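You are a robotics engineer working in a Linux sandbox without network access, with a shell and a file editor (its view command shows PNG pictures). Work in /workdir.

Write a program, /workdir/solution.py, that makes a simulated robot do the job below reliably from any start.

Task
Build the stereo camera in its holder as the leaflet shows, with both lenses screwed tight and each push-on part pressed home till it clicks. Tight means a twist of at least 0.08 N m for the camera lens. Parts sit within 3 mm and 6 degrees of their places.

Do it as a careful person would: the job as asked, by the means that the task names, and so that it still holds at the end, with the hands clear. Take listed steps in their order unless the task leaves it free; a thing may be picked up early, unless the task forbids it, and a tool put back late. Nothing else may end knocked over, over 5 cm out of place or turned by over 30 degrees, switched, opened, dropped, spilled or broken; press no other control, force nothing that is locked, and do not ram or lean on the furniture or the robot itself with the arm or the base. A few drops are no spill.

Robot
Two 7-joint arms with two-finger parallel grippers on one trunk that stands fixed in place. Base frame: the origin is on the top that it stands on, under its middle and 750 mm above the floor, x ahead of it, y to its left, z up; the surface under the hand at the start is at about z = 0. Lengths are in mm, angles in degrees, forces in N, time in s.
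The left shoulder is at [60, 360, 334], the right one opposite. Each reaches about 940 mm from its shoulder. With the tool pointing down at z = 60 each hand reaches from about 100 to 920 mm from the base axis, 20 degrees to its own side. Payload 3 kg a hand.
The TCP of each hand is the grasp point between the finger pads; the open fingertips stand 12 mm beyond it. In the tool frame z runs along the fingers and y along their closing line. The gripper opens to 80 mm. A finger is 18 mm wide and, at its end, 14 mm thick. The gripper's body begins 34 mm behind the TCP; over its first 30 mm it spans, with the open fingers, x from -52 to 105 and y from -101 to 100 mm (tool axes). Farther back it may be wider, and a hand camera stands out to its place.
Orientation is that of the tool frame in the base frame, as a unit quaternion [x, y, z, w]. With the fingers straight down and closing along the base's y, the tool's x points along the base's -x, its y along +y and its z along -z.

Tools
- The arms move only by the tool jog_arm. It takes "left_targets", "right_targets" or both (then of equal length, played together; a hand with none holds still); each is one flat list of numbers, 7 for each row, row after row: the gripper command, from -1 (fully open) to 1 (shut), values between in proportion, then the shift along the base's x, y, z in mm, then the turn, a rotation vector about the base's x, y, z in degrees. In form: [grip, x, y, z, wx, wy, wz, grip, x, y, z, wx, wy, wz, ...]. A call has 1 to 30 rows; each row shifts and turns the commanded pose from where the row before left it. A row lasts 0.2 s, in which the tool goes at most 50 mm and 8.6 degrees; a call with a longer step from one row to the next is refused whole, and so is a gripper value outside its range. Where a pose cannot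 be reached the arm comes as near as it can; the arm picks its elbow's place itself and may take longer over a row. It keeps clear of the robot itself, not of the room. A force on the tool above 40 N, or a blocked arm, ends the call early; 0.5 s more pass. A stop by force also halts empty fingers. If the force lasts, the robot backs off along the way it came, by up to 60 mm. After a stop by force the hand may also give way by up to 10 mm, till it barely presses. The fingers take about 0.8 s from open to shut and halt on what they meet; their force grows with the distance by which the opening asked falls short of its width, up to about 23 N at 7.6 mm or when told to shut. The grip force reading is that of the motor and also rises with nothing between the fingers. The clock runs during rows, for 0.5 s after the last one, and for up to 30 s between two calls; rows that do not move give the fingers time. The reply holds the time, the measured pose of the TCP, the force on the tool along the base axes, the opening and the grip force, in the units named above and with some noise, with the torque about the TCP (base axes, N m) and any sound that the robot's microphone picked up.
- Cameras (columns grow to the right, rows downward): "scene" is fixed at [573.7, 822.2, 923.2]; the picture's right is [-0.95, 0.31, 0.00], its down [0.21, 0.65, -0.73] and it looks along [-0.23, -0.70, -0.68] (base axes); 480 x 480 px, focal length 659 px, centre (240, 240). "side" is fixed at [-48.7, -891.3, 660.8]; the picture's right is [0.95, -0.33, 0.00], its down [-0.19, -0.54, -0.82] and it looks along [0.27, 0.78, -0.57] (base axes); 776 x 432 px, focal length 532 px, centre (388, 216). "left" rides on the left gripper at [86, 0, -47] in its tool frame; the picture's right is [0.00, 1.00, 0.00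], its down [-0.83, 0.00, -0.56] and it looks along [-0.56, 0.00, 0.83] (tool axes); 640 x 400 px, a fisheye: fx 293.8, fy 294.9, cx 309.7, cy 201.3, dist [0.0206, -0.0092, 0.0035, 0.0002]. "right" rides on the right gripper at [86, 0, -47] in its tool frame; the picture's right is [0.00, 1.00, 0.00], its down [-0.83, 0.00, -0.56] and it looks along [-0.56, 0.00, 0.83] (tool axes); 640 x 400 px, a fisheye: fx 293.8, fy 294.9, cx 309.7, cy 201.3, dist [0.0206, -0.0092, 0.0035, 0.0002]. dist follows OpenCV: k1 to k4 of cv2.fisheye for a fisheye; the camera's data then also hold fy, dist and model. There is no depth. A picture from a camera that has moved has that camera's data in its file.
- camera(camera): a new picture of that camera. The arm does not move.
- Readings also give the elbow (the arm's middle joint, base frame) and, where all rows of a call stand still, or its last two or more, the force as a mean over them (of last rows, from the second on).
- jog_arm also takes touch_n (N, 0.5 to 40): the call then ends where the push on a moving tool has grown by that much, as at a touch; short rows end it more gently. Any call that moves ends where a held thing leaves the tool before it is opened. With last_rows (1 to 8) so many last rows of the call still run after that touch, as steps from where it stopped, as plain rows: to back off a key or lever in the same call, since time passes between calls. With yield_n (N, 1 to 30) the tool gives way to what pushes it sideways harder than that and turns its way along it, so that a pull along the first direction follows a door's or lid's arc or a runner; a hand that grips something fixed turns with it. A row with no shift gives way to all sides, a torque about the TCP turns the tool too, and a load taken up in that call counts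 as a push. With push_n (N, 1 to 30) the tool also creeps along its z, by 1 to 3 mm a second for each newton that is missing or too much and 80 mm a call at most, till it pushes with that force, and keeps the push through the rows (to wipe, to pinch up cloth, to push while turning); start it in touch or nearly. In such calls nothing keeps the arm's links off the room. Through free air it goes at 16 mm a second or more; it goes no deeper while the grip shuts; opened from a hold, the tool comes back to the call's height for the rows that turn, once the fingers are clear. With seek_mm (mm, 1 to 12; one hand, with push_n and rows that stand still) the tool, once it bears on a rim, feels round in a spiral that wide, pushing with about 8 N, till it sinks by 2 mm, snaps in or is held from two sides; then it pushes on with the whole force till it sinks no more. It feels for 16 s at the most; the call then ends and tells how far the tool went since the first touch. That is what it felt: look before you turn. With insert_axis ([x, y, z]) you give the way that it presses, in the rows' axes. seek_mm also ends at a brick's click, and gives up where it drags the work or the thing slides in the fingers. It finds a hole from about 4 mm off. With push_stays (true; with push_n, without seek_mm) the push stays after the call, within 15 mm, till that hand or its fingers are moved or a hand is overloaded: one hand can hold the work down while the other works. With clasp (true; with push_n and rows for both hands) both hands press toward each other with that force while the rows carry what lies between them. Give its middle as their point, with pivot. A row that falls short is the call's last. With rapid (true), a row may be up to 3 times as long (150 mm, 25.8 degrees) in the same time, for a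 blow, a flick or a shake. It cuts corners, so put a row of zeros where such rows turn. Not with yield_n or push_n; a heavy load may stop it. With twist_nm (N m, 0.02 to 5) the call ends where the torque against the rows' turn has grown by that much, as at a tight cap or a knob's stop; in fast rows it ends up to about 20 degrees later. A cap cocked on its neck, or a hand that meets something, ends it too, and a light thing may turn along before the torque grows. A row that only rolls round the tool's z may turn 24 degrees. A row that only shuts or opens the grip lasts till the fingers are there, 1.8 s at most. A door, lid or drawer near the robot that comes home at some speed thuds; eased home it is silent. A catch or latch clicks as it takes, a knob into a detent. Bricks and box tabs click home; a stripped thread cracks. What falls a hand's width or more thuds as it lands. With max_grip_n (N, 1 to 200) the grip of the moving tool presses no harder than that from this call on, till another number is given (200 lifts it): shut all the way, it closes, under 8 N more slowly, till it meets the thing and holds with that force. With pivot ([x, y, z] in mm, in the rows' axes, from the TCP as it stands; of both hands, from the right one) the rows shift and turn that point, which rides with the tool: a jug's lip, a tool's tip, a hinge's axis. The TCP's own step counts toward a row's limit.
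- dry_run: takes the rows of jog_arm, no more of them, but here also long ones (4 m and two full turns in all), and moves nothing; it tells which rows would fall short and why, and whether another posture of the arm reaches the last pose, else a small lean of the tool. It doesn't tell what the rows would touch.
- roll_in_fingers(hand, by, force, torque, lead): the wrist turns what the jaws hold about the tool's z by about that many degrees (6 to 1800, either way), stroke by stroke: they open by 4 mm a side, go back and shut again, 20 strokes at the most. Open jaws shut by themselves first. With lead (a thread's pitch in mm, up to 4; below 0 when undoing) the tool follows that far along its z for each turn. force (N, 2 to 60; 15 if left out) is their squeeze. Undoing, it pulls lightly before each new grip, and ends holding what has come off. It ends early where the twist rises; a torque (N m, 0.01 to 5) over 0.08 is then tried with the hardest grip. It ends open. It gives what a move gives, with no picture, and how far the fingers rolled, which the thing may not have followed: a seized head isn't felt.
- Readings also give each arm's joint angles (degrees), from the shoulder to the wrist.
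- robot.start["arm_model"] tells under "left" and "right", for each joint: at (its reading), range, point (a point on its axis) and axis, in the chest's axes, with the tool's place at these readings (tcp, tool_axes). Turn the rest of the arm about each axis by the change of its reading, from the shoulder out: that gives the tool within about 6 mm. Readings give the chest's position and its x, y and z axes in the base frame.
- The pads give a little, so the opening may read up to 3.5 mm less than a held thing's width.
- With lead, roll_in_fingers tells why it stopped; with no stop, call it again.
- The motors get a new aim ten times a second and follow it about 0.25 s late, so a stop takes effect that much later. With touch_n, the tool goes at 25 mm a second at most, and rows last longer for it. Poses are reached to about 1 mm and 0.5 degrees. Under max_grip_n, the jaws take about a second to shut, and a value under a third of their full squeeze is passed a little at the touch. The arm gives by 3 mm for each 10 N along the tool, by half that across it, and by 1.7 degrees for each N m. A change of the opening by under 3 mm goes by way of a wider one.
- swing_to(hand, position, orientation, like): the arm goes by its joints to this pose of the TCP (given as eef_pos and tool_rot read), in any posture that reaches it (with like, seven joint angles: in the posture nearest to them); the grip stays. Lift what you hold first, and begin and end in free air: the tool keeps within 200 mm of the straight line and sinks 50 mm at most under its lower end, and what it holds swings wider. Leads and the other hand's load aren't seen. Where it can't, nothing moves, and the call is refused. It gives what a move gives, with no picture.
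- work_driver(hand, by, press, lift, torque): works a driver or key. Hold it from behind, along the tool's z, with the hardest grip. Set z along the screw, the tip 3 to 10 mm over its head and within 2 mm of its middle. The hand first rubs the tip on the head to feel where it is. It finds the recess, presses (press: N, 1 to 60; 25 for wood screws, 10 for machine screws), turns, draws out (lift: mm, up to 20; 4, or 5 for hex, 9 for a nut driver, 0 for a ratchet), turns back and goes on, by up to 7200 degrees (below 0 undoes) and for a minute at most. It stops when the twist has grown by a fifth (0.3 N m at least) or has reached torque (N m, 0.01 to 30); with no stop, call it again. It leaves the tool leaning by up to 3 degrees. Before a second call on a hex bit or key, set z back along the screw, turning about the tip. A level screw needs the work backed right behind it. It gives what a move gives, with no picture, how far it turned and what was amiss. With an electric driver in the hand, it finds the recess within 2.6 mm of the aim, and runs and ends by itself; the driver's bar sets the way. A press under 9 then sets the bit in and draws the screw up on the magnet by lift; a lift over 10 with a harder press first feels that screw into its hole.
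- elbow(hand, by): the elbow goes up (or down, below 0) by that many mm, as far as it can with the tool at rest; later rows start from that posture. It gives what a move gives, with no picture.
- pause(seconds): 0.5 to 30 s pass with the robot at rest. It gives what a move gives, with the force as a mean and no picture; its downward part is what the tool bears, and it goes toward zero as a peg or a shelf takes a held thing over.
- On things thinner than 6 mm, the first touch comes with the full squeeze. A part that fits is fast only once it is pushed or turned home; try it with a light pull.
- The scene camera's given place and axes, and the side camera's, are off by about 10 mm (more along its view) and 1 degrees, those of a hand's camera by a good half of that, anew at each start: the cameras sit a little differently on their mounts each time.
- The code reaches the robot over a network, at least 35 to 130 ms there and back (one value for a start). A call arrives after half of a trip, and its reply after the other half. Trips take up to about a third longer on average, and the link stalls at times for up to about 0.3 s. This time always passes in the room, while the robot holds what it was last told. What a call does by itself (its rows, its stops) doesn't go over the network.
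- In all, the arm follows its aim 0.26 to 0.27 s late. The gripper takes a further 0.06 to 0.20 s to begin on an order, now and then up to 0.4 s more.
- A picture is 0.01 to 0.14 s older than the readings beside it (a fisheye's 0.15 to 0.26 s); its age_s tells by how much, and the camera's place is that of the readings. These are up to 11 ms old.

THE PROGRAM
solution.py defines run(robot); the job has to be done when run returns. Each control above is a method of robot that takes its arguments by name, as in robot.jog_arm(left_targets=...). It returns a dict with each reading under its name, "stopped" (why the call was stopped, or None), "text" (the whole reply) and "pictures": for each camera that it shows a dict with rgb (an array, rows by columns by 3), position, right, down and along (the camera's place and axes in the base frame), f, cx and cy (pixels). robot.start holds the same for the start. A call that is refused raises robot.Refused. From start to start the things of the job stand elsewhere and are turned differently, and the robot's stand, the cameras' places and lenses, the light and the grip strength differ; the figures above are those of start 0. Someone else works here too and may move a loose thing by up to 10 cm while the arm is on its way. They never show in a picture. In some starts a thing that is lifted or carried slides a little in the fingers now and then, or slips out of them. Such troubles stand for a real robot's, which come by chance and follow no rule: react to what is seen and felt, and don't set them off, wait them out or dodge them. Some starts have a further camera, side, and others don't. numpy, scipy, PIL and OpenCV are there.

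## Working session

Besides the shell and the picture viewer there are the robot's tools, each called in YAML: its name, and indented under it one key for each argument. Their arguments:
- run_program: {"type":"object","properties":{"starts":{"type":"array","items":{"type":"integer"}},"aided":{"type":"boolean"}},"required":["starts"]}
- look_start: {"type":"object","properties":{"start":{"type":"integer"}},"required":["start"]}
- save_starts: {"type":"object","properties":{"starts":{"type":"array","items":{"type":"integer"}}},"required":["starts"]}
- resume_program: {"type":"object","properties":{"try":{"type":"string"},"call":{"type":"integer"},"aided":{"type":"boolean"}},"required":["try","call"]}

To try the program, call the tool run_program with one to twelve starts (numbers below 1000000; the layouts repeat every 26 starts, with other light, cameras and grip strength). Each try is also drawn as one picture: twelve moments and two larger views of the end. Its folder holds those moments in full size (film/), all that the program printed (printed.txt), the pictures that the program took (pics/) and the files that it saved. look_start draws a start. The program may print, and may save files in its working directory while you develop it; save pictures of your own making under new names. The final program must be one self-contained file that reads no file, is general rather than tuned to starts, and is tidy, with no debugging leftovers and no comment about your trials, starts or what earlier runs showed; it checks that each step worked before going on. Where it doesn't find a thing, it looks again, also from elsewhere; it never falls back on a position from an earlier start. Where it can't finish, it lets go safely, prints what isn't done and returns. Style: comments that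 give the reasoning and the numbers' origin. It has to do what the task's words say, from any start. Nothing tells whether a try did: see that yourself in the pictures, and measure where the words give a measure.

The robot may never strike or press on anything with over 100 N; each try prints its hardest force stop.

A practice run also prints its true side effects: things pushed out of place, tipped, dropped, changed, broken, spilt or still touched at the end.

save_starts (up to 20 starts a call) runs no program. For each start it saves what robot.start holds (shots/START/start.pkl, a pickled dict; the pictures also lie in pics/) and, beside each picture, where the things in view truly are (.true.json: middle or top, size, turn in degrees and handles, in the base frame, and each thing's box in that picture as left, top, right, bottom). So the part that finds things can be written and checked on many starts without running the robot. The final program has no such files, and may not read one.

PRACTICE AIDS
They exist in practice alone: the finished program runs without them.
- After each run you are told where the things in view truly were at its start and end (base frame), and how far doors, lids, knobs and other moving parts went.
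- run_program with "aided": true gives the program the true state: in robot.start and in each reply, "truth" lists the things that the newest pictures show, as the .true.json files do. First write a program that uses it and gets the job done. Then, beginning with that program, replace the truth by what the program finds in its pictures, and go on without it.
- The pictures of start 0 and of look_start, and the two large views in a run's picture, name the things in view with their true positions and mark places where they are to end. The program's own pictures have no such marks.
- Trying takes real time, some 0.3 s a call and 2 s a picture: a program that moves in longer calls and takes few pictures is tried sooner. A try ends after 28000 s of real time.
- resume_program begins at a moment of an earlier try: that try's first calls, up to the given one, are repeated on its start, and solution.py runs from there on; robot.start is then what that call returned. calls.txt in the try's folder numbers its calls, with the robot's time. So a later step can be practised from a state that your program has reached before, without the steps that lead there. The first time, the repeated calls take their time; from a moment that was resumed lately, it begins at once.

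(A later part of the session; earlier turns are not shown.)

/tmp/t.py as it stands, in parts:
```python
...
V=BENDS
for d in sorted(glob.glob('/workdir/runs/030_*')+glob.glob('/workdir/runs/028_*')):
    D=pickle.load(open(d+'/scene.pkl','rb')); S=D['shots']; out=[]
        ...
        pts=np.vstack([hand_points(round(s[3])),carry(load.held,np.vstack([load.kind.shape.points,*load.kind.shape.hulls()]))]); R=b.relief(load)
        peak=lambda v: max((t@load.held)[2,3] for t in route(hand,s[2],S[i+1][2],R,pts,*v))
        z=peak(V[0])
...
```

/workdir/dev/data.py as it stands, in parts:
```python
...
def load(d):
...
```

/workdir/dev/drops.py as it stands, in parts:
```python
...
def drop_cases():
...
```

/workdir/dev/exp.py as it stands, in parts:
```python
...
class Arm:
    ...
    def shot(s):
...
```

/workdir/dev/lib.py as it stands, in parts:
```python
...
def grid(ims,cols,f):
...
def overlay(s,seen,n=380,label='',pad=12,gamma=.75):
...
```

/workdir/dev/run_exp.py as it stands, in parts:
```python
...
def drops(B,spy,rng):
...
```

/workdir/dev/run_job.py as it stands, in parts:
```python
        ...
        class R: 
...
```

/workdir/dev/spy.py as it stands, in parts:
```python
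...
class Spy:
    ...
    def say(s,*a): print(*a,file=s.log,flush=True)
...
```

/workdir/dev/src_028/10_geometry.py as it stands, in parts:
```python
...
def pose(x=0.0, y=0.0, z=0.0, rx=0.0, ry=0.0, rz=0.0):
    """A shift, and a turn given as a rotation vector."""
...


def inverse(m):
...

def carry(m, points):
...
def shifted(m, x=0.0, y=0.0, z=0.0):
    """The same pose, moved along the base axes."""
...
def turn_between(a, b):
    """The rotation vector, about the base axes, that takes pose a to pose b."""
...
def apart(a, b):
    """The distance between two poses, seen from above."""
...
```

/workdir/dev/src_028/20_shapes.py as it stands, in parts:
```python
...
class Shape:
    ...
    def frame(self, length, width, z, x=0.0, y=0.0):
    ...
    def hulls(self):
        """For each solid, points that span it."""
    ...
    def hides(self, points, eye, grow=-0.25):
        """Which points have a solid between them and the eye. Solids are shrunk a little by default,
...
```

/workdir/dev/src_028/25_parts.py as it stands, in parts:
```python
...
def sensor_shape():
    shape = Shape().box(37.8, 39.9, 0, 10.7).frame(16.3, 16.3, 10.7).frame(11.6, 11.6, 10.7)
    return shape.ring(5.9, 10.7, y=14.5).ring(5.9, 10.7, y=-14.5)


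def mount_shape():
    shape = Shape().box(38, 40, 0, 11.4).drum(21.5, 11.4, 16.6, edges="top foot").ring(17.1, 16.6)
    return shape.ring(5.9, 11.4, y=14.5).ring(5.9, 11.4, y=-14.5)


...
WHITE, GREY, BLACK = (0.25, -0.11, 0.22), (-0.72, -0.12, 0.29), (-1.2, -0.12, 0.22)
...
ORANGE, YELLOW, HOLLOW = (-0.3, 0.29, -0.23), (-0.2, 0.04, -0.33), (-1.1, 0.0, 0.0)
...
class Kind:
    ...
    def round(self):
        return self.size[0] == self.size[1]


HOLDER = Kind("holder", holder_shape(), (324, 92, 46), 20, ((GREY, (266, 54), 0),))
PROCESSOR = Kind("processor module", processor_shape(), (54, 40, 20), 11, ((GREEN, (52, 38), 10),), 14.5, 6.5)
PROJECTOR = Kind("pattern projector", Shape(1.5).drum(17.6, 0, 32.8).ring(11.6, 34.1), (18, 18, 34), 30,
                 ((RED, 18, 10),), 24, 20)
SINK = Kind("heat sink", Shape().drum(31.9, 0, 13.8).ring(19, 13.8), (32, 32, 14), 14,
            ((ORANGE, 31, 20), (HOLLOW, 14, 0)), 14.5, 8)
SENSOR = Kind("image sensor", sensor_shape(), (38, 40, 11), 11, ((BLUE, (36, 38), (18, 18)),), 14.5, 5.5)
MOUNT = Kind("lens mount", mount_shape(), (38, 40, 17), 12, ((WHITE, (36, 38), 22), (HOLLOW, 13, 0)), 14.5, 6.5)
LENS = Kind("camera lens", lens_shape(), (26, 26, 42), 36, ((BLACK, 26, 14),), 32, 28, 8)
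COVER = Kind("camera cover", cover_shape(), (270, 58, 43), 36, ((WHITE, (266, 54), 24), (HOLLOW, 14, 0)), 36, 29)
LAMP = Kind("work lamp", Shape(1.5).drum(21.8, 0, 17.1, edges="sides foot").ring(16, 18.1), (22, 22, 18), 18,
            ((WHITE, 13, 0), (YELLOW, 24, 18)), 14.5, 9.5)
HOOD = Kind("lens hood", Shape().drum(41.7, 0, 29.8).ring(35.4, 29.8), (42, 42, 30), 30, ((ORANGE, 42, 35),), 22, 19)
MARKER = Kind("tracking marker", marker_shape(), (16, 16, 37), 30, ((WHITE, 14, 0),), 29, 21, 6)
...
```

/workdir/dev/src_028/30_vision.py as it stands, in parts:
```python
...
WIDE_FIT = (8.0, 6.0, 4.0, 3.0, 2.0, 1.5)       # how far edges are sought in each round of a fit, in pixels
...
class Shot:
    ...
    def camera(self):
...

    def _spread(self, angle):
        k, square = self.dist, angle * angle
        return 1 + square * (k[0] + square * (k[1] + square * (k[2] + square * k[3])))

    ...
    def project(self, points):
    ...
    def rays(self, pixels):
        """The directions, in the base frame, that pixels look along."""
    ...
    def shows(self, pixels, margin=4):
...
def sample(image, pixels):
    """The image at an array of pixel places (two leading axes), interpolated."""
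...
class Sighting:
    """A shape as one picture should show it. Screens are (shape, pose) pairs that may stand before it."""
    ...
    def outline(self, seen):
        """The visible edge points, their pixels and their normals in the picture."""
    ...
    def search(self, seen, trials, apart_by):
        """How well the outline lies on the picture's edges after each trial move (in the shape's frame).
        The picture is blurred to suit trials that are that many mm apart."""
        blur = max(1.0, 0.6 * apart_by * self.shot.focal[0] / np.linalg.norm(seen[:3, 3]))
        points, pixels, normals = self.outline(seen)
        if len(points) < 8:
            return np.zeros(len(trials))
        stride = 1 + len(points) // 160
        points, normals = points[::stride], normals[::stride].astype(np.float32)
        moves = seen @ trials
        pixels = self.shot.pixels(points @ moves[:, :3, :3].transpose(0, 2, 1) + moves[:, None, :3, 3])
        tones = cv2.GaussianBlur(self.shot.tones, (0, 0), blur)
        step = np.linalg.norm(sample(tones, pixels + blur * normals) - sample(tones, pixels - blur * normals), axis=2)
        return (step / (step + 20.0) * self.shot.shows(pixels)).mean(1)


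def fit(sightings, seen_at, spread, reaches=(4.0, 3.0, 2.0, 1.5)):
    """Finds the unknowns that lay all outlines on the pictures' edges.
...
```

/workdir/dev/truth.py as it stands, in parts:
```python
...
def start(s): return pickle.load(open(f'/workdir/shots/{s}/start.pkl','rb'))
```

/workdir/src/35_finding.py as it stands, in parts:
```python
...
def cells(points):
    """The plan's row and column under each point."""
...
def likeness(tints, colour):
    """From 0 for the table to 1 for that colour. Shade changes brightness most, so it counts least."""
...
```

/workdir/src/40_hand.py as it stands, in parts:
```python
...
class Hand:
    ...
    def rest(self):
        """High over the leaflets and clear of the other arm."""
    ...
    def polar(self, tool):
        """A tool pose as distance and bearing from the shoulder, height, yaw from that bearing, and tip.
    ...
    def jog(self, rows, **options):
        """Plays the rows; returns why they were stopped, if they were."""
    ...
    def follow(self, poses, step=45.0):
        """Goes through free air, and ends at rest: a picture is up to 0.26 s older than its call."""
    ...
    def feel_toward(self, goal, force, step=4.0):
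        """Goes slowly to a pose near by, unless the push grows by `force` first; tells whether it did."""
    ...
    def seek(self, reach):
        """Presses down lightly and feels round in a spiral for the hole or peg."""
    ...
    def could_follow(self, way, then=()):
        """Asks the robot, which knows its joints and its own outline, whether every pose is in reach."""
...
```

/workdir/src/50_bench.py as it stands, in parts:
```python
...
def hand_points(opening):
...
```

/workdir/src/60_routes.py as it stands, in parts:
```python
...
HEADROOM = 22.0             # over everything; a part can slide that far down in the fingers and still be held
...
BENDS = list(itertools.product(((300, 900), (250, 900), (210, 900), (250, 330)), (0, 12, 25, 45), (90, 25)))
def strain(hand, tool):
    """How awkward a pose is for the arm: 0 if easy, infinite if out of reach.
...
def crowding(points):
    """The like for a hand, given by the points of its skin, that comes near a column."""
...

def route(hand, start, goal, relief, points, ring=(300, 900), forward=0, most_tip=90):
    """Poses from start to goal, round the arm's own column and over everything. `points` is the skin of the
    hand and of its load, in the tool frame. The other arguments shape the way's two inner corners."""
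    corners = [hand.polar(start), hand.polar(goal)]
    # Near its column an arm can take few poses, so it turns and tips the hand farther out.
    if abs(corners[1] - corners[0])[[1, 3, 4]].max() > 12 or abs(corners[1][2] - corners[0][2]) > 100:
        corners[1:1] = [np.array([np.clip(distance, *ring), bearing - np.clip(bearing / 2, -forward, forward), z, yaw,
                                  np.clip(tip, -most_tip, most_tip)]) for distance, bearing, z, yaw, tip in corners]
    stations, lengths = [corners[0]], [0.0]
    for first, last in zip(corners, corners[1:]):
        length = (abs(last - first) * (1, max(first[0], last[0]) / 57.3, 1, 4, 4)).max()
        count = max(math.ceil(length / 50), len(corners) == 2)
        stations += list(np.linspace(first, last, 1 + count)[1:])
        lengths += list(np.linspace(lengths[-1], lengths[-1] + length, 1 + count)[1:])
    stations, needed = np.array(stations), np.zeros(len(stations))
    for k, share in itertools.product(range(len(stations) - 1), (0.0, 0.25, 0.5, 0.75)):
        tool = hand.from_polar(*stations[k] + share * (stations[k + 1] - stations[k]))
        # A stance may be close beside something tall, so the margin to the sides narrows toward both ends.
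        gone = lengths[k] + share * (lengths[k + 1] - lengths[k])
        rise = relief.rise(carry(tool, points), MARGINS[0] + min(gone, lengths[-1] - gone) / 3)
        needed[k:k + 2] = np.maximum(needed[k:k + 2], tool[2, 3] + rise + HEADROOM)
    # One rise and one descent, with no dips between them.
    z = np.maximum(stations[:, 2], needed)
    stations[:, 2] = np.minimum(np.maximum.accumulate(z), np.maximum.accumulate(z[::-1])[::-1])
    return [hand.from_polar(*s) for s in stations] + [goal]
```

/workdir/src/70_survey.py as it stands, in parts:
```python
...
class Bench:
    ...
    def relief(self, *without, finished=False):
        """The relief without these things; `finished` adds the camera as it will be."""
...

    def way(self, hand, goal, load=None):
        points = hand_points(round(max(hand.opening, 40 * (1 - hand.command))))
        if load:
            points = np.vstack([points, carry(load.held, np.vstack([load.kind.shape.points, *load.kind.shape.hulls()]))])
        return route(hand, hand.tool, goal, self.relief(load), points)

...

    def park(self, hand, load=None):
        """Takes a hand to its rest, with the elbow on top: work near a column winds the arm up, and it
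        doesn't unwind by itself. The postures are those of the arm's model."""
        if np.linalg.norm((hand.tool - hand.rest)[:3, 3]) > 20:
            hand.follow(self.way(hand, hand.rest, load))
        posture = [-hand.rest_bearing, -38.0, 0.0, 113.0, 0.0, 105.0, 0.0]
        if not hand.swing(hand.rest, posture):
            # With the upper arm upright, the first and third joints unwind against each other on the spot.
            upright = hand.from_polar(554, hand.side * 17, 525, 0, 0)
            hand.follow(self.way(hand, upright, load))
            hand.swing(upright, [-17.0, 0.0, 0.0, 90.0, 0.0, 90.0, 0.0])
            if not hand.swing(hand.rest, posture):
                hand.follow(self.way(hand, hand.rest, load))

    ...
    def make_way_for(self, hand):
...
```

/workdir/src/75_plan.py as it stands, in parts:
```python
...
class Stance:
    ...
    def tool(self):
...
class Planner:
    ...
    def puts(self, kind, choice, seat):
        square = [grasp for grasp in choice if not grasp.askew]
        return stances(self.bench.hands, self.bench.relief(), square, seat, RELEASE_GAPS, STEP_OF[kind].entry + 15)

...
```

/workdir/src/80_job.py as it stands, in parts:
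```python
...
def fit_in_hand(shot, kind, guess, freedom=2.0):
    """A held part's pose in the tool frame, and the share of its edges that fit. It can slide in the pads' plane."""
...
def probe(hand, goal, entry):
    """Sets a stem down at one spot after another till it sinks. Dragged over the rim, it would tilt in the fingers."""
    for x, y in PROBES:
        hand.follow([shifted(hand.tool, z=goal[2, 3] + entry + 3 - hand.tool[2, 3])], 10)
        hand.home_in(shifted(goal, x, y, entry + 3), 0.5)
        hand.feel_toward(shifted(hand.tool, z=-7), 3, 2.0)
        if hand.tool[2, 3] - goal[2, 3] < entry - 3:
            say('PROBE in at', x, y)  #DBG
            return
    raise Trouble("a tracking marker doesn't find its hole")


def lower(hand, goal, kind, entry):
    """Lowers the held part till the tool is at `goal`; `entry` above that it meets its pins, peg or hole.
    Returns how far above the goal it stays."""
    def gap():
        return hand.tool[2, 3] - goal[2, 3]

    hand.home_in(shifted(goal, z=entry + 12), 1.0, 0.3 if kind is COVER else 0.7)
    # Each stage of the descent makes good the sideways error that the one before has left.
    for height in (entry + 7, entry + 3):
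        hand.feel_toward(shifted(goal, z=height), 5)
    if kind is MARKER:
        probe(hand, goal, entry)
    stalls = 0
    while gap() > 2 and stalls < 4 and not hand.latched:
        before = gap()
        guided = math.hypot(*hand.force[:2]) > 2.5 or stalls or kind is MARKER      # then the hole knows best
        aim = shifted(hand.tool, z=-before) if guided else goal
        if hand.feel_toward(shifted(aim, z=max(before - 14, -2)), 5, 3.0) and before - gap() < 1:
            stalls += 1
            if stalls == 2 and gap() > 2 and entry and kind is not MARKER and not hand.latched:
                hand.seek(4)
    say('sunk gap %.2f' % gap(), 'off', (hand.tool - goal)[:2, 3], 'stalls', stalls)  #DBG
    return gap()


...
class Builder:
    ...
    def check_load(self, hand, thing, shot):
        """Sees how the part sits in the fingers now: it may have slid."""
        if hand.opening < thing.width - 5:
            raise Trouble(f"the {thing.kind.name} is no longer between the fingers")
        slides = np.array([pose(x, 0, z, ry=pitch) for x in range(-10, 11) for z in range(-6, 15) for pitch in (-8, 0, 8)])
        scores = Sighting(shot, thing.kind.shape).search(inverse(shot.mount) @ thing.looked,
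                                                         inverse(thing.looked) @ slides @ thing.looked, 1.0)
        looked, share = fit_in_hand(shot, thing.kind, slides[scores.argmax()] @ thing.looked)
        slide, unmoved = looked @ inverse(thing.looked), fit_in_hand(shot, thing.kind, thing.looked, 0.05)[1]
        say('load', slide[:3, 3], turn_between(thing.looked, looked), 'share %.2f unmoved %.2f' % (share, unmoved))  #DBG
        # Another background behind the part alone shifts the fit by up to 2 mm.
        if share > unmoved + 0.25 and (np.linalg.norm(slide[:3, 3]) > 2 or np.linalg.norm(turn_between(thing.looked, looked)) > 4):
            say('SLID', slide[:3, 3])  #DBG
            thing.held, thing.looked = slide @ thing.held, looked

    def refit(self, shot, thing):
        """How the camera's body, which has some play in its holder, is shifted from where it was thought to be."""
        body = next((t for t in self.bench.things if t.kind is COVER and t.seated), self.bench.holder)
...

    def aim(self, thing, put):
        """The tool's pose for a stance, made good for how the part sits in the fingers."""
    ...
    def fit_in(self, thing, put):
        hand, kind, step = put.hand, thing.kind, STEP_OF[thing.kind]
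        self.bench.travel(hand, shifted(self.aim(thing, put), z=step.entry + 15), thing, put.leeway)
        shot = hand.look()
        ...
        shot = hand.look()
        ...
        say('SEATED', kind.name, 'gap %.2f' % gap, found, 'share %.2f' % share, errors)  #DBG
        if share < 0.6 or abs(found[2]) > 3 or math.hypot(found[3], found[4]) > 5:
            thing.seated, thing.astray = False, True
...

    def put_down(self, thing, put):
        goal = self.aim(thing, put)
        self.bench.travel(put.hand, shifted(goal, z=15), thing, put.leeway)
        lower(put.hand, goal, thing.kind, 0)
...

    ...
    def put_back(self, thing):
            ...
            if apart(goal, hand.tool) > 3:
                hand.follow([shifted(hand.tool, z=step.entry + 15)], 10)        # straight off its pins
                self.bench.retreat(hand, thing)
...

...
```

```bash
cd /workdir && python - <<'EOF'
def sub(f,a,b):
    s=open(f).read(); assert s.count(a)==1,(f,a,s.count(a)); open(f,'w').write(s.replace(a,b))
sub('src/60_routes.py','''points, ring=(300, 900), forward=0, most_tip=90):
    """Poses from start to goal, round the arm's own column and over everything. `points` is the skin of the
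    hand and of its load, in the tool frame. The other arguments shape the way's two inner corners."""''','''points, bends=BENDS[:1] * 2):
    """Poses from start to goal, round the arm's own column and over everything.
    `points` is the skin of the hand and of its load, in the tool frame."""''')
sub('src/60_routes.py','''np.clip(tip, -most_tip, most_tip)]) for distance, bearing, z, yaw, tip in corners]''','''np.clip(tip, -most_tip, most_tip)])
                        for (distance, bearing, z, yaw, tip), (ring, forward, most_tip) in zip(corners, bends)]''')
open('src/60_routes.py','a').write('''

def low_routes(hand, start, goal, relief, points):
    """Ways for a load, the plainest last. It is better carried round the camera pole and the leaflets than over them."""
    @functools.cache
    def priced(*bends):
        way = route(hand, start, goal, relief, points, bends)
        heights = [tool[2, 3] for tool in way]
        awkward = max(strain(hand, tool) + crowding(carry(tool, points)) for tool in way[1:-1])
        return max(heights) + np.mean(heights) + 4 * min(awkward, 100) + sum(map(BENDS.index, bends)) / 2, way

    first = last = BENDS[0]
    plain_cost, plain = priced(first, last)
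    if max(tool[2, 3] for tool in plain) < max(start[2, 3], goal[2, 3]) + 50:
        return [plain]
    last = min(BENDS, key=lambda bend: priced(first, bend)[0])
    firsts = sorted(BENDS, key=lambda bend: priced(bend, last)[0])[:3]
    found = [min((priced(first, bend) for bend in (BENDS if first is firsts[0] else [last])), key=lambda f: f[0]) for first in firsts]
    return [way for cost, way in found if cost < plain_cost] + [plain]
''')
s=open('src/70_survey.py').read()
i=s.index('    def way(self, hand, goal, load=None):'); j=s.index('    def park(self')
s=s[:i]+'''    def way(self, hand, goal, load=None, finder=route):
        points = hand_points(round(max(hand.opening, 40 * (1 - hand.command))))
        if load:
            points = np.vstack([points, carry(load.held, np.vstack([load.kind.shape.points, *load.kind.shape.hulls()]))])
        return finder(hand, hand.tool, goal, self.relief(load), points)

    def travel(self, hand, goal, load=None, then=()):
        """Takes a hand to a pose, after sending the other one out of the way. Where its present posture
        would leave that pose or those in `then` out of reach, it starts afresh from its rest."""
        self.make_way_for(hand)
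        for way in self.way(hand, goal, load, low_routes) if load else [self.way(hand, goal)]:
            if not (then or load) or hand.could_follow(way, then):
                return hand.follow(way)
            say('way refused, peak %.0f' % max(t[2, 3] for t in way))  #DBG
        self.park(hand, load)
        hand.follow(self.way(hand, goal, load))

'''+s[j:]
open('src/70_survey.py','w').write(s)
s=open('/tmp/t.py').read()
i=s.index("        peak=lambda"); s=s[:i]+'''        t=time.time(); W=low_routes(hand,s[2],S[i+1][2],R,pts); pk=[round(max((t@load.held)[2,3] for t in w)) for w in W]
        if pk[-1]>115: print(d[-3:],load.kind.name,hand.name,hand.polar(s[2]).round(),hand.polar(S[i+1][2]).round(),pk,[len(w) for w in W],'%.1fs'%(time.time()-t))
'''
open('/tmp/t.py','w').write(s)
EOF
python /tmp/t.py
```

```text
100 work lamp right [137. -36.  24.  -9.  48.] [340.  56. 102.   3.  48.] [88, 87, 87, 166] [18, 16, 15, 17] 2.2s
101 pattern projector left [149.  19.  24.  -5.  48.] [416. -63.  80.  18.  48.] [62, 62, 62, 228] [16, 15, 15, 18] 3.0s
101 work lamp left [491. -84.  15.  69.   0.] [388. -61.  94.   1.  -0.] [103, 103, 103, 357] [15, 21, 18, 8] 2.2s
103 processor module left [182.  29.  18. -22.  40.] [254. -42.  61.  42.  40.] [67, 72, 72, 160] [14, 13, 14, 14] 2.2s
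103 pattern projector left [337.  53.  24.   8.  30.] [255. -42.  79.  -3.  30.] [61, 61, 61, 130] [15, 14, 14, 15] 2.3s
105 pattern projector left [300.  32.  76.   5.  30.] [869. -69. 598.  52.   0.] [578] [34] 0.1s
116 processor module left [132.  20.  18. -23.  48.] [261. -41.  59.  41.  48.] [59, 58, 58, 182] [13, 13, 13, 14] 2.3s
t98 work lamp right [131.  23.  23.   7.  55.] [419.  64. 102. 161.  55.] [86, 86, 86, 312] [22, 22, 22, 19] 3.9s
t99 pattern projector left [158.  67.  24.  -7.  48.] [255. -42.  80.  -3.  48.] [65, 61, 65, 211] [17, 14, 15, 18] 2.9s
t99 heat sink left [291.  46.  18.  15.  30.] [257. -42.  99.  -3.  30.] [87, 87, 87, 147] [13, 12, 12, 14] 2.2s
t99 image sensor left [241.  34.  18. -31.  30.] [309. -52.  81.  52.  30.] [77, 88, 88, 148] [14, 14, 14, 14] 2.4s
t99 image sensor left [198.  15.  18. -17.  30.] [211. -27.  81.  26.  30.] [67, 69, 69, 147] [9, 10, 9, 12] 1.7s
156 work lamp right [187. -30.  17.   0.  40.] [340.  56.  94.   3.  40.] [87, 87, 87, 141] [16, 14, 15, 16] 2.7s
156 tracking marker right [382. -19.  34.  64.   0.] [409.  65.  99.  25.  -0.] [98, 98, 98, 230] [16, 16, 16, 14] 1.1s
158 work lamp right [133. -33.  24. -12.  48.] [347.  57. 102.  18.  48.] [90, 88, 88, 176] [18, 17, 17, 17] 3.2s
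160 processor module left [289. -75.  16.  53.  16.] [538. -75.  59.  75.  15.] [67, 67, 67, 332] [11, 11, 11, 8] 1.3s
160 pattern projector left [158. -98.  24.  39.  48.] [546. -75.  81.  30.  48.] [359, 372, 378, 422] [16, 17, 16, 10] 2.1s
163 heat sink left [150. -79.  17.   4.  48.] [414. -63.  97.  18.  48.] [87, 91, 91, 399] [11, 15, 15, 8] 1.8s
164 pattern projector left [143. -83.  24.   8.  48.] [462. -66.  79.  21.  48.] [61, 67, 67, 397] [13, 16, 17, 10] 1.9s
164 heat sink right [623.  81.  18.  54. -30.] [355.  57. 100. -72. -30.] [86, 86, 86, 186] [16, 18, 21, 13] 3.0s
166 processor module right [339.  75.  15.  45.  -0.] [582.  71.  58. 109.   0.] [67, 67, 67, 373] [14, 14, 14, 8] 1.9s
166 image sensor left [246.  39.  18. -64.  40.] [214. -26.  81.  26.  40.] [71, 71, 71, 170] [14, 13, 14, 14] 1.3s
166 lens mount left [334.  30.  17. -23.  30.] [213. -27.  79.  27.  31.] [67, 67, 67, 137] [11, 10, 10, 11] 1.8s
169 heat sink left [169. -87.  17.  12.  40.] [540. -75.  98.  15.  40.] [86, 329, 339, 422] [13, 15, 17, 10] 3.0s
173 heat sink left [176. -93.  18.  33.  40.] [540. -75.  99.  15.  40.] [362, 358, 368, 422] [18, 18, 16, 10] 2.4s
```

```bash
cd /workdir && python - <<'EOF'
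s=open('src/60_routes.py').read()
i=s.index('    first = last = BENDS[0]')
s=s[:i]+'''    plain_cost, plain = priced(BENDS[0], BENDS[0])
    if max(tool[2, 3] for tool in plain) < max(start[2, 3], goal[2, 3]) + 50:
        return [plain]
    # Like bends at both ends first; then each end by itself.
    first = min(BENDS, key=lambda bend: priced(bend, bend)[0])
    last = min(BENDS, key=lambda bend: priced(first, bend)[0])
    found = sorted((priced(bend, last) for bend in BENDS), key=lambda option: option[0])
    return [way for cost, way in found[:3] if cost < plain_cost] + [plain]
'''
open('src/60_routes.py','w').write(s)
EOF
python /tmp/t.py | cut -c1-150
```

```text
100 work lamp right [137. -36.  24.  -9.  48.] [340.  56. 102.   3.  48.] [88, 88, 88, 166] [18, 17, 16, 17] 2.9s
101 pattern projector left [149.  19.  24.  -5.  48.] [416. -63.  80.  18.  48.] [65, 73, 73, 228] [18, 18, 18, 18] 3.0s
101 work lamp left [491. -84.  15.  69.   0.] [388. -61.  94.   1.  -0.] [103, 103, 103, 357] [15, 18, 15, 8] 2.6s
103 processor module left [182.  29.  18. -22.  40.] [254. -42.  61.  42.  40.] [58, 58, 61, 160] [12, 11, 12, 14] 2.2s
103 pattern projector left [337.  53.  24.   8.  30.] [255. -42.  79.  -3.  30.] [61, 61, 61, 130] [15, 15, 15, 15] 2.5s
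105 pattern projector left [300.  32.  76.   5.  30.] [869. -69. 598.  52.   0.] [578] [34] 0.1s
116 processor module left [132.  20.  18. -23.  48.] [261. -41.  59.  41.  48.] [59, 58, 58, 182] [14, 13, 13, 14] 2.3s
t98 work lamp right [131.  23.  23.   7.  55.] [419.  64. 102. 161.  55.] [86, 86, 86, 312] [22, 22, 22, 19] 3.6s
t99 pattern projector left [158.  67.  24.  -7.  48.] [255. -42.  80.  -3.  48.] [65, 61, 65, 211] [17, 14, 15, 18] 1.7s
t99 heat sink left [291.  46.  18.  15.  30.] [257. -42.  99.  -3.  30.] [87, 87, 87, 147] [12, 12, 12, 14] 1.4s
t99 image sensor left [241.  34.  18. -31.  30.] [309. -52.  81.  52.  30.] [77, 77, 77, 148] [14, 13, 13, 14] 2.3s
t99 image sensor left [198.  15.  18. -17.  30.] [211. -27.  81.  26.  30.] [67, 67, 67, 147] [9, 9, 8, 12] 1.6s
156 work lamp right [187. -30.  17.   0.  40.] [340.  56.  94.   3.  40.] [87, 87, 87, 141] [16, 15, 15, 16] 1.6s
156 tracking marker right [382. -19.  34.  64.   0.] [409.  65.  99.  25.  -0.] [108, 108, 108, 230] [16, 16, 15, 14] 1.7s
158 work lamp right [133. -33.  24. -12.  48.] [347.  57. 102.  18.  48.] [90, 90, 90, 176] [18, 17, 16, 17] 1.9s
160 processor module left [289. -75.  16.  53.  16.] [538. -75.  59.  75.  15.] [64, 64, 64, 332] [14, 12, 14, 8] 1.6s
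160 pattern projector left [158. -98.  24.  39.  48.] [546. -75.  81.  30.  48.] [359, 378, 378, 422] [16, 15, 15, 10] 2.7s
163 heat sink left [150. -79.  17.   4.  48.] [414. -63.  97.  18.  48.] [87, 86, 86, 399] [11, 10, 10, 8] 1.9s
164 pattern projector left [143. -83.  24.   8.  48.] [462. -66.  79.  21.  48.] [61, 61, 61, 397] [13, 13, 14, 10] 2.3s
164 heat sink right [623.  81.  18.  54. -30.] [355.  57. 100. -72. -30.] [86, 86, 86, 186] [16, 18, 21, 13] 3.2s
166 processor module right [339.  75.  15.  45.  -0.] [582.  71.  58. 109.   0.] [62, 62, 62, 373] [13, 13, 13, 8] 2.6s
166 image sensor left [246.  39.  18. -64.  40.] [214. -26.  81.  26.  40.] [67, 67, 67, 170] [12, 13, 11, 14] 1.3s
166 lens mount left [334.  30.  17. -23.  30.] [213. -27.  79.  27.  31.] [67, 67, 67, 137] [11, 11, 11, 11] 1.7s
169 heat sink left [169. -87.  17.  12.  40.] [540. -75.  98.  15.  40.] [86, 329, 339, 422] [13, 11, 13, 10] 1.4s
173 heat sink left [176. -93.  18.  33.  40.] [540. -75.  99.  15.  40.] [362, 358, 368, 422] [18, 18, 16, 10] 2.3s
```

```bash
cd /workdir && cat >> /tmp/t.py <<'EOF'
        if pk[0]>300 and d[-3:]!='105':
            w=route(hand,s[2],S[i+1][2],R,pts,(((210,900),45,25),((250,330),25,25)))
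            for t in w[:8]:
                t=shifted(t,z=80-t[2,3]); P=carry(t,pts); hit=R.grown[-1][cells(P)]>300; hit0=R.grown[0][cells(P)]>300
                print(hand.polar(t).round(),t[:2,3].round(),hit.sum(),hit0.sum(),pts[hit][:1],P[hit][:1])
EOF
sed -i "s#sorted(glob.glob('/workdir/runs/030_\*')+glob.glob('/workdir/runs/028_\*'))#['/workdir/runs/030_start160','/workdir/runs/030_start173']#" /tmp/t.py; python /tmp/t.py
```

```text
160 processor module left [289. -75.  16.  53.  16.] [538. -75.  59.  75.  15.] [64, 64, 64, 332] [14, 12, 14, 8] 2.2s
160 pattern projector left [158. -98.  24.  39.  48.] [546. -75.  81.  30.  48.] [359, 378, 378, 422] [16, 15, 15, 10] 2.4s
[158. -98.  80.  39.  48.] [ 37. 204.] 0 0 [] []
[171. -87.  80.  39.  42.] [ 69. 189.] 7 0 [[ -22. -102. -105.]] [[ 49.58  56.51 142.98]]
[184. -76.  80.  39.  36.] [105. 181.] 0 0 [] []
[197. -65.  80.  39.  31.] [144. 182.] 0 0 [] []
[210. -53.  80.  39.  25.] [185. 191.] 0 0 [] []
[250. -52.  80.  36.  25.] [214. 163.] 0 0 [] []
[290. -51.  80.  33.  25.] [243. 135.] 0 0 [] []
[330. -50.  80.  30.  25.] [274. 109.] 0 0 [] []
173 heat sink left [176. -93.  18.  33.  40.] [540. -75.  99.  15.  40.] [362, 358, 368, 422] [18, 18, 16, 10] 2.1s
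[176. -93.  80.  33.  40.] [ 51. 184.] 3 0 [[ -22. -102. -105.]] [[  5.11  60.2  146.48]]
[185. -82.  80.  33.  36.] [ 87. 177.] 15 0 [[ -22. -102. -105.]] [[ 62.94  50.25 151.8 ]]
[193. -70.  80.  33.  32.] [125. 178.] 0 0 [] []
[202. -59.  80.  33.  29.] [164. 187.] 0 0 [] []
[210. -48.  80.  33.  25.] [201. 204.] 0 0 [] []
[250. -49.  80.  27.  25.] [226. 173.] 0 0 [] []
[290. -49.  80.  21.  25.] [249. 140.] 0 0 [] []
[330. -50.  80.  15.  25.] [272. 107.] 0 0 [] []
```

```bash
cd /workdir && sed -i 's#min(gone, lengths\[-1\] - gone) / 3)#min(gone, lengths[-1] - gone) / 8)#' src/60_routes.py && python /tmp/t.py | grep left; python - <<'EOF'
def sub(f,a,b):
    s=open(f).read(); assert s.count(a)==1,(f,a,s.count(a)); open(f,'w').write(s.replace(a,b))
f='/workdir/src/80_job.py'
s=open(f).read()
i=s.index("        slides = np.array([pose(x, 0, z, ry=pitch)"); j=s.index("    def refit(")
s=s[:i]+'''        down = -hand.tool[2, :3]
        slides = np.array([pose(*(sunk * down + aside * np.cross(down, (0, 1, 0))), ry=pitch)
                           for sunk in range(25) for aside in range(-4, 5) for pitch in (-8, 0, 8)])
        scores = Sighting(shot, thing.kind.shape).search(inverse(shot.mount) @ thing.looked,
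                                                         inverse(thing.looked) @ slides @ thing.looked, 1.0)
        looked, share = fit_in_hand(shot, thing.kind, slides[scores.argmax()] @ thing.looked)
        sunk, unmoved = (looked - thing.looked)[:3, 3] @ down, fit_in_hand(shot, thing.kind, thing.looked, 0.05)[1]
        say('load', (looked - thing.looked)[:3, 3], turn_between(thing.looked, looked), 'sunk %.1f share %.2f unmoved %.2f' % (sunk, share, unmoved))  #DBG
        # Another background alone shifts a small part's fit by up to 2 mm; a slide is larger, and goes downward.
        if share > unmoved + 0.25 and (sunk > 2.4 or thing.kind is COVER):
            say('SLID', sunk)  #DBG
            thing.held, thing.looked = looked @ inverse(thing.looked) @ thing.held, looked

'''+s[j:]
open(f,'w').write(s)
sub(f,"hand.feel_toward(shifted(hand.tool, z=-7), 3, 2.0)","hand.feel_toward(shifted(hand.tool, z=-8), 5, 2.0)")
sub(f,"""                hand.seek(4)
""","""                hand.seek(4)
                hand.jog([[hand.command, 0, 0, 0, *turn_between(hand.tool, goal)]])      # that may have tilted the tool
""")
sub(f,"shifted(self.aim(thing, put), z=step.entry + 15), thing","shifted(self.aim(thing, put), z=step.entry + HEADROOM), thing")
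sub(f,"shifted(goal, z=15), thing","shifted(goal, z=HEADROOM), thing")
sub(f,"z=step.entry + 15)], 10) ","z=step.entry + HEADROOM)], 10)")
sub(f,"if share < 0.6 or abs(found[2]) > 3 or","if share < 0.5 or abs(found[2]) > 3.5 or")
sub('/workdir/src/75_plan.py',"STEP_OF[kind].entry + 15","STEP_OF[kind].entry + HEADROOM")
EOF
python dev/drops.py
```

```text
160 processor module left [289. -75.  16.  53.  16.] [538. -75.  59.  75.  15.] [64, 64, 64, 313] [14, 14, 12, 8] 1.5s
160 pattern projector left [158. -98.  24.  39.  48.] [546. -75.  81.  30.  48.] [68, 344, 356, 422] [13, 13, 12, 10] 1.3s
173 heat sink left [176. -93.  18.  33.  40.] [540. -75.  99.  15.  40.] [334, 344, 356, 422] [18, 18, 16, 10] 1.4s
```

View /workdir/v/m.png

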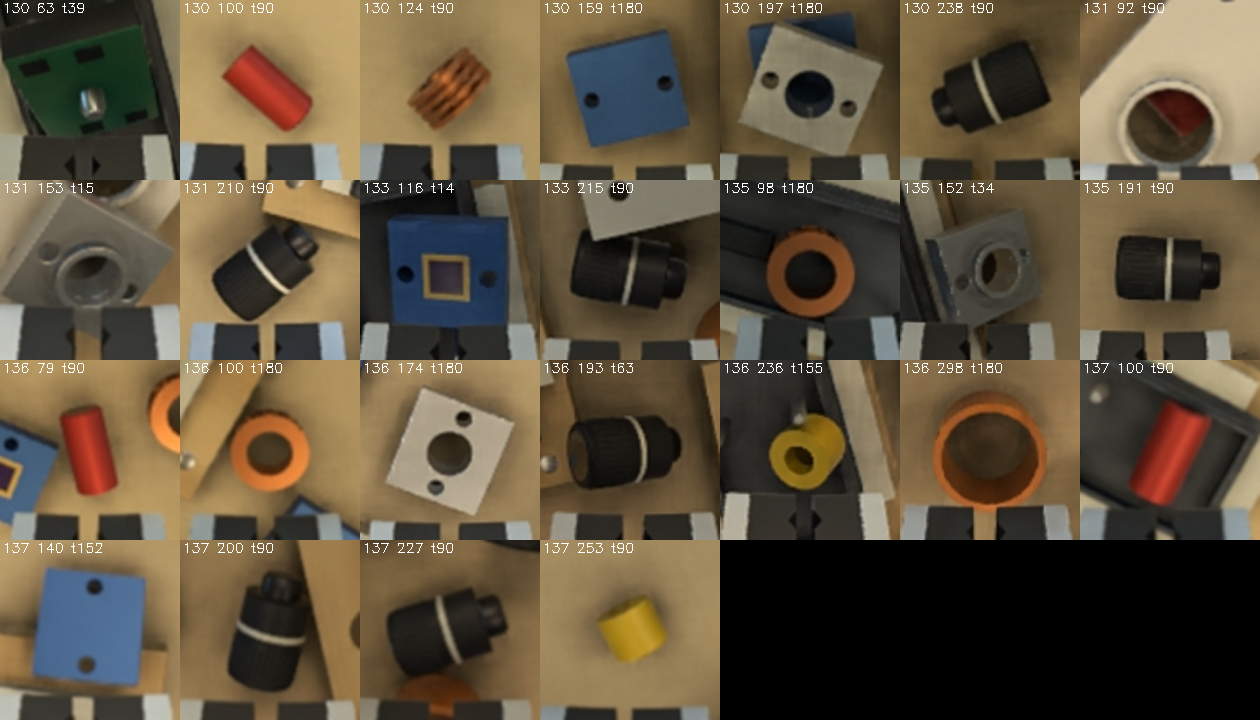

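```bash
cd /workdir && python - <<'EOF'
def sub(f,a,b):
    s=open(f).read(); assert s.count(a)==1,(f,a,s.count(a)); open(f,'w').write(s.replace(a,b))
f='src/25_parts.py'
sub(f,'''    return shape.ring(5.9, 10.7, y=14.5).ring(5.9, 10.7, y=-14.5)
''','''    for y, z in itertools.product((14.5, -14.5), (0, 10.7)):
        shape.ring(5.9, z, y=y)
    return shape
''')
sub(f,'''.ring(17.1, 16.6)
    return shape.ring(5.9, 11.4, y=14.5).ring(5.9, 11.4, y=-14.5)
''','''.ring(17.1, 16.6).ring(17.1, 0)
    for y, z in itertools.product((14.5, -14.5), (0, 11.4)):
        shape.ring(5.9, z, y=y)
    return shape
''')
sub(f,'.ring(11.6, 34.1), (18','.ring(11.6, 34.1).ring(8.6, 0), (18')
sub(f,'.ring(19, 13.8), (32','.ring(19, 13.8).ring(19, 0), (32')
sub(f,'.ring(16, 18.1), (22','.ring(16, 18.1).ring(10.6, 0), (22')
sub(f,'.ring(35.4, 29.8), (42','.ring(35.4, 29.8).ring(35.4, 0), (42')
sub(f,'''        return self.size[0] == self.size[1]
''','''        return self.size[0] == self.size[1]

    @property
    def colour(self):
        """What most of its surface shows."""
        return YELLOW if self is LAMP else self.patches[0][0]

    @property
    def middle(self):
        return pose(z=self.size[2] / 2)
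''')
f='src/30_vision.py'
sub(f,'''        tones = cv2.GaussianBlur(self.shot.tones, (0, 0), blur)
''','''        tones = self.shot.blurred(blur)
''')
sub(f,"blur = max(1.0, 0.6 * apart_by * self.shot.focal[0] / np.linalg.norm(seen[:3, 3]))","blur = max(1.0, round(1.2 * apart_by * self.shot.focal[0] / np.linalg.norm(seen[:3, 3])) / 2)")
sub(f,'''    def _spread(self, angle):''','''    @functools.lru_cache(maxsize=16)
    def blurred(self, pixels):
        return cv2.GaussianBlur(self.tones, (0, 0), pixels)

    def _spread(self, angle):''')
EOF
cat > src/37_fallen.py <<'EOF'
# ---------------------------------------------------------------------------------------------
# Finding a part that has fallen, and may lie any way up
# ---------------------------------------------------------------------------------------------

def blob_scores(shots, kind, points, others):
    """How much each point (an array with two leading axes) looks like the middle of a patch of the kind's
    colour and size. `others` are the (shape, pose) pairs of known things, whose colour doesn't count."""
    total, count = np.zeros(points.shape[:2]), np.zeros(points.shape[:2])
    for shot in shots:
        eye = shot.camera[:3, 3]
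        colour = likeness(shot.tints[1::2, 1::2] - shot.table, kind.colour) * (shot.free[1::2, 1::2] > 0.9)
        rows, columns = np.nonzero(colour > 0.05)
        far = eye + 1500 * shot.rays(2 * np.c_[columns, rows] + 1)
        for shape, place in others:
            known = shape.hides(carry(inverse(place), far), carry(inverse(place), eye), 2.5)
            colour[rows[known], columns[known]] = 0
        pixels = shot.project(points)
        shown = sample(shot.free, pixels) * shot.shows(pixels) > 0.9
        if shown.any():
            radius = math.sqrt(kind.size[1] * kind.size[2]) / 4 * shot.focal[0] / np.percentile(np.linalg.norm(points[shown] - eye, axis=1), 20)
            blob = cv2.GaussianBlur(colour, (0, 0), 0.7 * radius) - cv2.GaussianBlur(colour, (0, 0), 2.5 * radius)
            total, count = total + shown * np.sqrt(np.maximum(sample(blob, (pixels - 1) / 2), 0)), count + shown
    return total / (count + 0.5)


def attitudes(kind):
    """Turns that cover all ways in which a part can lie, those flat on the table more densely.
    Every part looks the same after a half turn about its own axis."""
    for tilt in (0, 22, 45, 68, 90, 112, 135, 158, 180):
        step = 15 if tilt % 90 == 0 else 30
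        count = max(1, round(360 / step * math.sin(math.radians(tilt))))
        spins = [0] if kind.round else [0, 90] if tilt == 90 else range(0, 180, step)
        for heading, spin in itertools.product(np.arange(count) * 360 / count, spins):
            yield pose(rz=heading) @ pose(ry=tilt) @ pose(rz=spin)


def fit_freely(shots, kind, guesses, screens):
    """The best of the fits, in all six freedoms, that start near these poses of the part's middle.
    Returns the pose, the share of the visible edge points that fit, and how many more fit than don't."""
    sightings, to_foot = [Sighting(shot, kind.shape, screens) for shot in shots], inverse(kind.middle)
    shifts, starts, fits = np.array([pose(*shift) for shift in itertools.product((-7, -3.5, 0, 3.5, 7), repeat=3)]), [], []
    for guess in guesses:
        trials = shifts @ guess @ to_foot
        scores = sum(s.search(inverse(s.shot.camera) @ guess @ to_foot, inverse(guess @ to_foot) @ trials, 3.5) for s in sightings)
        starts.append((scores.max(), shifts[scores.argmax()] @ guess))

    def refine(start, reaches):
        found, share, _ = fit(sightings, lambda u: [inverse(shot.camera) @ start @ pose(*u) @ to_foot for shot in shots],
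                              [3, 3, 3, 10, 10, 10], reaches)
        middle = start @ pose(*found)
        return middle, share, (2 * share - 1) * sum(len(s.outline(inverse(s.shot.camera) @ middle @ to_foot)[0]) for s in sightings)

    fits = [refine(start, WIDE_FIT) for _, start in sorted(starts, key=lambda start: -start[0])[:16]]
    # The outline alone hardly tells the top from the underside, or the long side from the short one.
    best = max(fits, key=lambda found: found[2])[0]
    for flip, turn, shift in itertools.product((0, 180), (0,) if kind.round else (0, 90), (0, -4, 4)):
        fits.append(refine(best @ pose(z=shift, rx=flip) @ pose(rz=turn), WIDE_FIT[1:]))
    middle, share, lead = max(fits, key=lambda found: found[2])
    return middle @ to_foot, share, lead
EOF
cat > dev/vstray.py <<'EOF'
exec(open('/workdir/dev/drops.py').read().split("if __name__")[0])
import time
tiles=[]
for run,k,hand,c,tilt,yaw,shots,b in drop_cases():
    if len(shots)<3: continue
    t=time.time(); others=[(t.kind.shape,t.place) for t in b.things+[b.holder] if t.kind.colour==k.colour or k.colour in (WHITE,BLACK)]
    g=np.mgrid[-45:46:3,-45:46:3,4:95:3].reshape(3,31,-1).transpose(1,2,0)+(c[0]+7,c[1]-8,0)
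    sc=blob_scores(shots[1:],k,g,others); m=g[np.unravel_index(sc.argmax(),sc.shape)]
    screens=[(t.kind.shape,t.place) for t in b.things+[b.holder] if apart(t.place,pose(*m))<60+t.kind.size[0]/2]
    P,share,lead=fit_freely(shots[1:],k,[shifted(a,*m) for a in attitudes(k)],screens)
    print(run,shots[1].call,k.name[-8:].ljust(8),'blob',m-c,'%.2f'%sc.max(),'| fit',(P@k.middle)[:3,3]-c,'tilt %.0f/%d'%(math.degrees(math.acos(np.clip(P[2,2],-1,1))),tilt),'share %.2f lead %d %.0fs'%(share,lead,time.time()-t),flush=True)
    s=shots[1]; tiles.append(overlay(Sighting(s,k.shape,screens),inverse(s.camera)@P,180,'%s %d'%(run,s.call)))
grid(tiles,7,'/workdir/v/m.png')
EOF
python dev/vstray.py
```

```text
130 63 r module blob [  1.  -2. -41.] 0.44 | fit [ 11.31 -10.53 -29.95] tilt 135/39 share 0.69 lead 27 6s
130 100 rojector blob [-2. -8. -5.] 0.28 | fit [-0.17 -0.71  1.11] tilt 89/90 share 0.89 lead 205 2s
130 159 e sensor blob [-2.  4. -2.] 0.61 | fit [-0.52  0.32 -1.58] tilt 178/180 share 0.99 lead 269 7s
130 197 ns mount blob [ -2. -17.  -4.] 0.19 | fit [-0.03  0.42 -1.4 ] tilt 179/180 share 0.93 lead 262 7s
130 238 era lens blob [ 1.  1. -9.] 0.39 | fit [-0.34 -0.23 -0.77] tilt 89/90 share 0.88 lead 307 3s
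131 92 rojector blob [ 7. -2.  1.] 0.19 | fit [ 0. -9. -6.] tilt 0/90 share 0.00 lead 0 1s
131 153 ns mount blob [52. 37. 40.] 0.05 | fit [62.82 32.71 40.8 ] tilt 131/15 share 0.48 lead -4 8s
131 210 era lens blob [ 1. -2. -9.] 0.39 | fit [-0.44 -0.32 -1.54] tilt 90/90 share 0.77 lead 205 4s
133 116 e sensor blob [ -5.   7. -27.] 0.49 | fit [-0.19 -0.39 -0.11] tilt 11/14 share 0.81 lead 183 6s
133 215 era lens blob [-5.  1. -9.] 0.37 | fit [-0.77 -0.12 -0.69] tilt 88/90 share 0.83 lead 244 4s
135 98 eat sink blob [ -2.  -2. -23.] 0.36 | fit [ -9.   -9.  -26.5] tilt 68/180 share 0.00 lead 0 2s
135 152 ns mount blob [  7.   7. -14.] 0.25 | fit [-0.17  0.46 -1.15] tilt 33/34 share 0.97 lead 388 10s
135 191 era lens blob [-5.  1. -6.] 0.41 | fit [-0.91 -0.22 -1.76] tilt 88/90 share 0.87 lead 279 4s
136 100 eat sink blob [-2. -5. -3.] 0.44 | fit [ 0.04  0.16 -0.77] tilt 179/180 share 0.92 lead 196 3s
136 193 era lens blob [  1.   4. -13.] 0.39 | fit [-0.8   0.18  0.7 ] tilt 62/63 share 0.84 lead 270 3s
136 236 ork lamp blob [-8.  4. 13.] 0.27 | fit [-0.53 -0.1   0.38] tilt 156/155 share 0.94 lead 150 2s
137 100 rojector blob [  1.   4. -25.] 0.24 | fit [  6.66  -0.13 -26.47] tilt 135/90 share 0.60 lead 2 2s
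137 140 e sensor blob [-2.  4. -7.] 0.63 | fit [-0.18  0.53 -1.52] tilt 153/152 share 0.91 lead 209 9s
137 200 era lens blob [ 1.  1. -9.] 0.40 | fit [ 0.21 -0.2  -2.32] tilt 90/90 share 0.77 lead 205 3s
137 227 era lens blob [-2.  1. -9.] 0.43 | fit [-0.2  -0.07 -2.18] tilt 91/90 share 0.76 lead 212 4s
```

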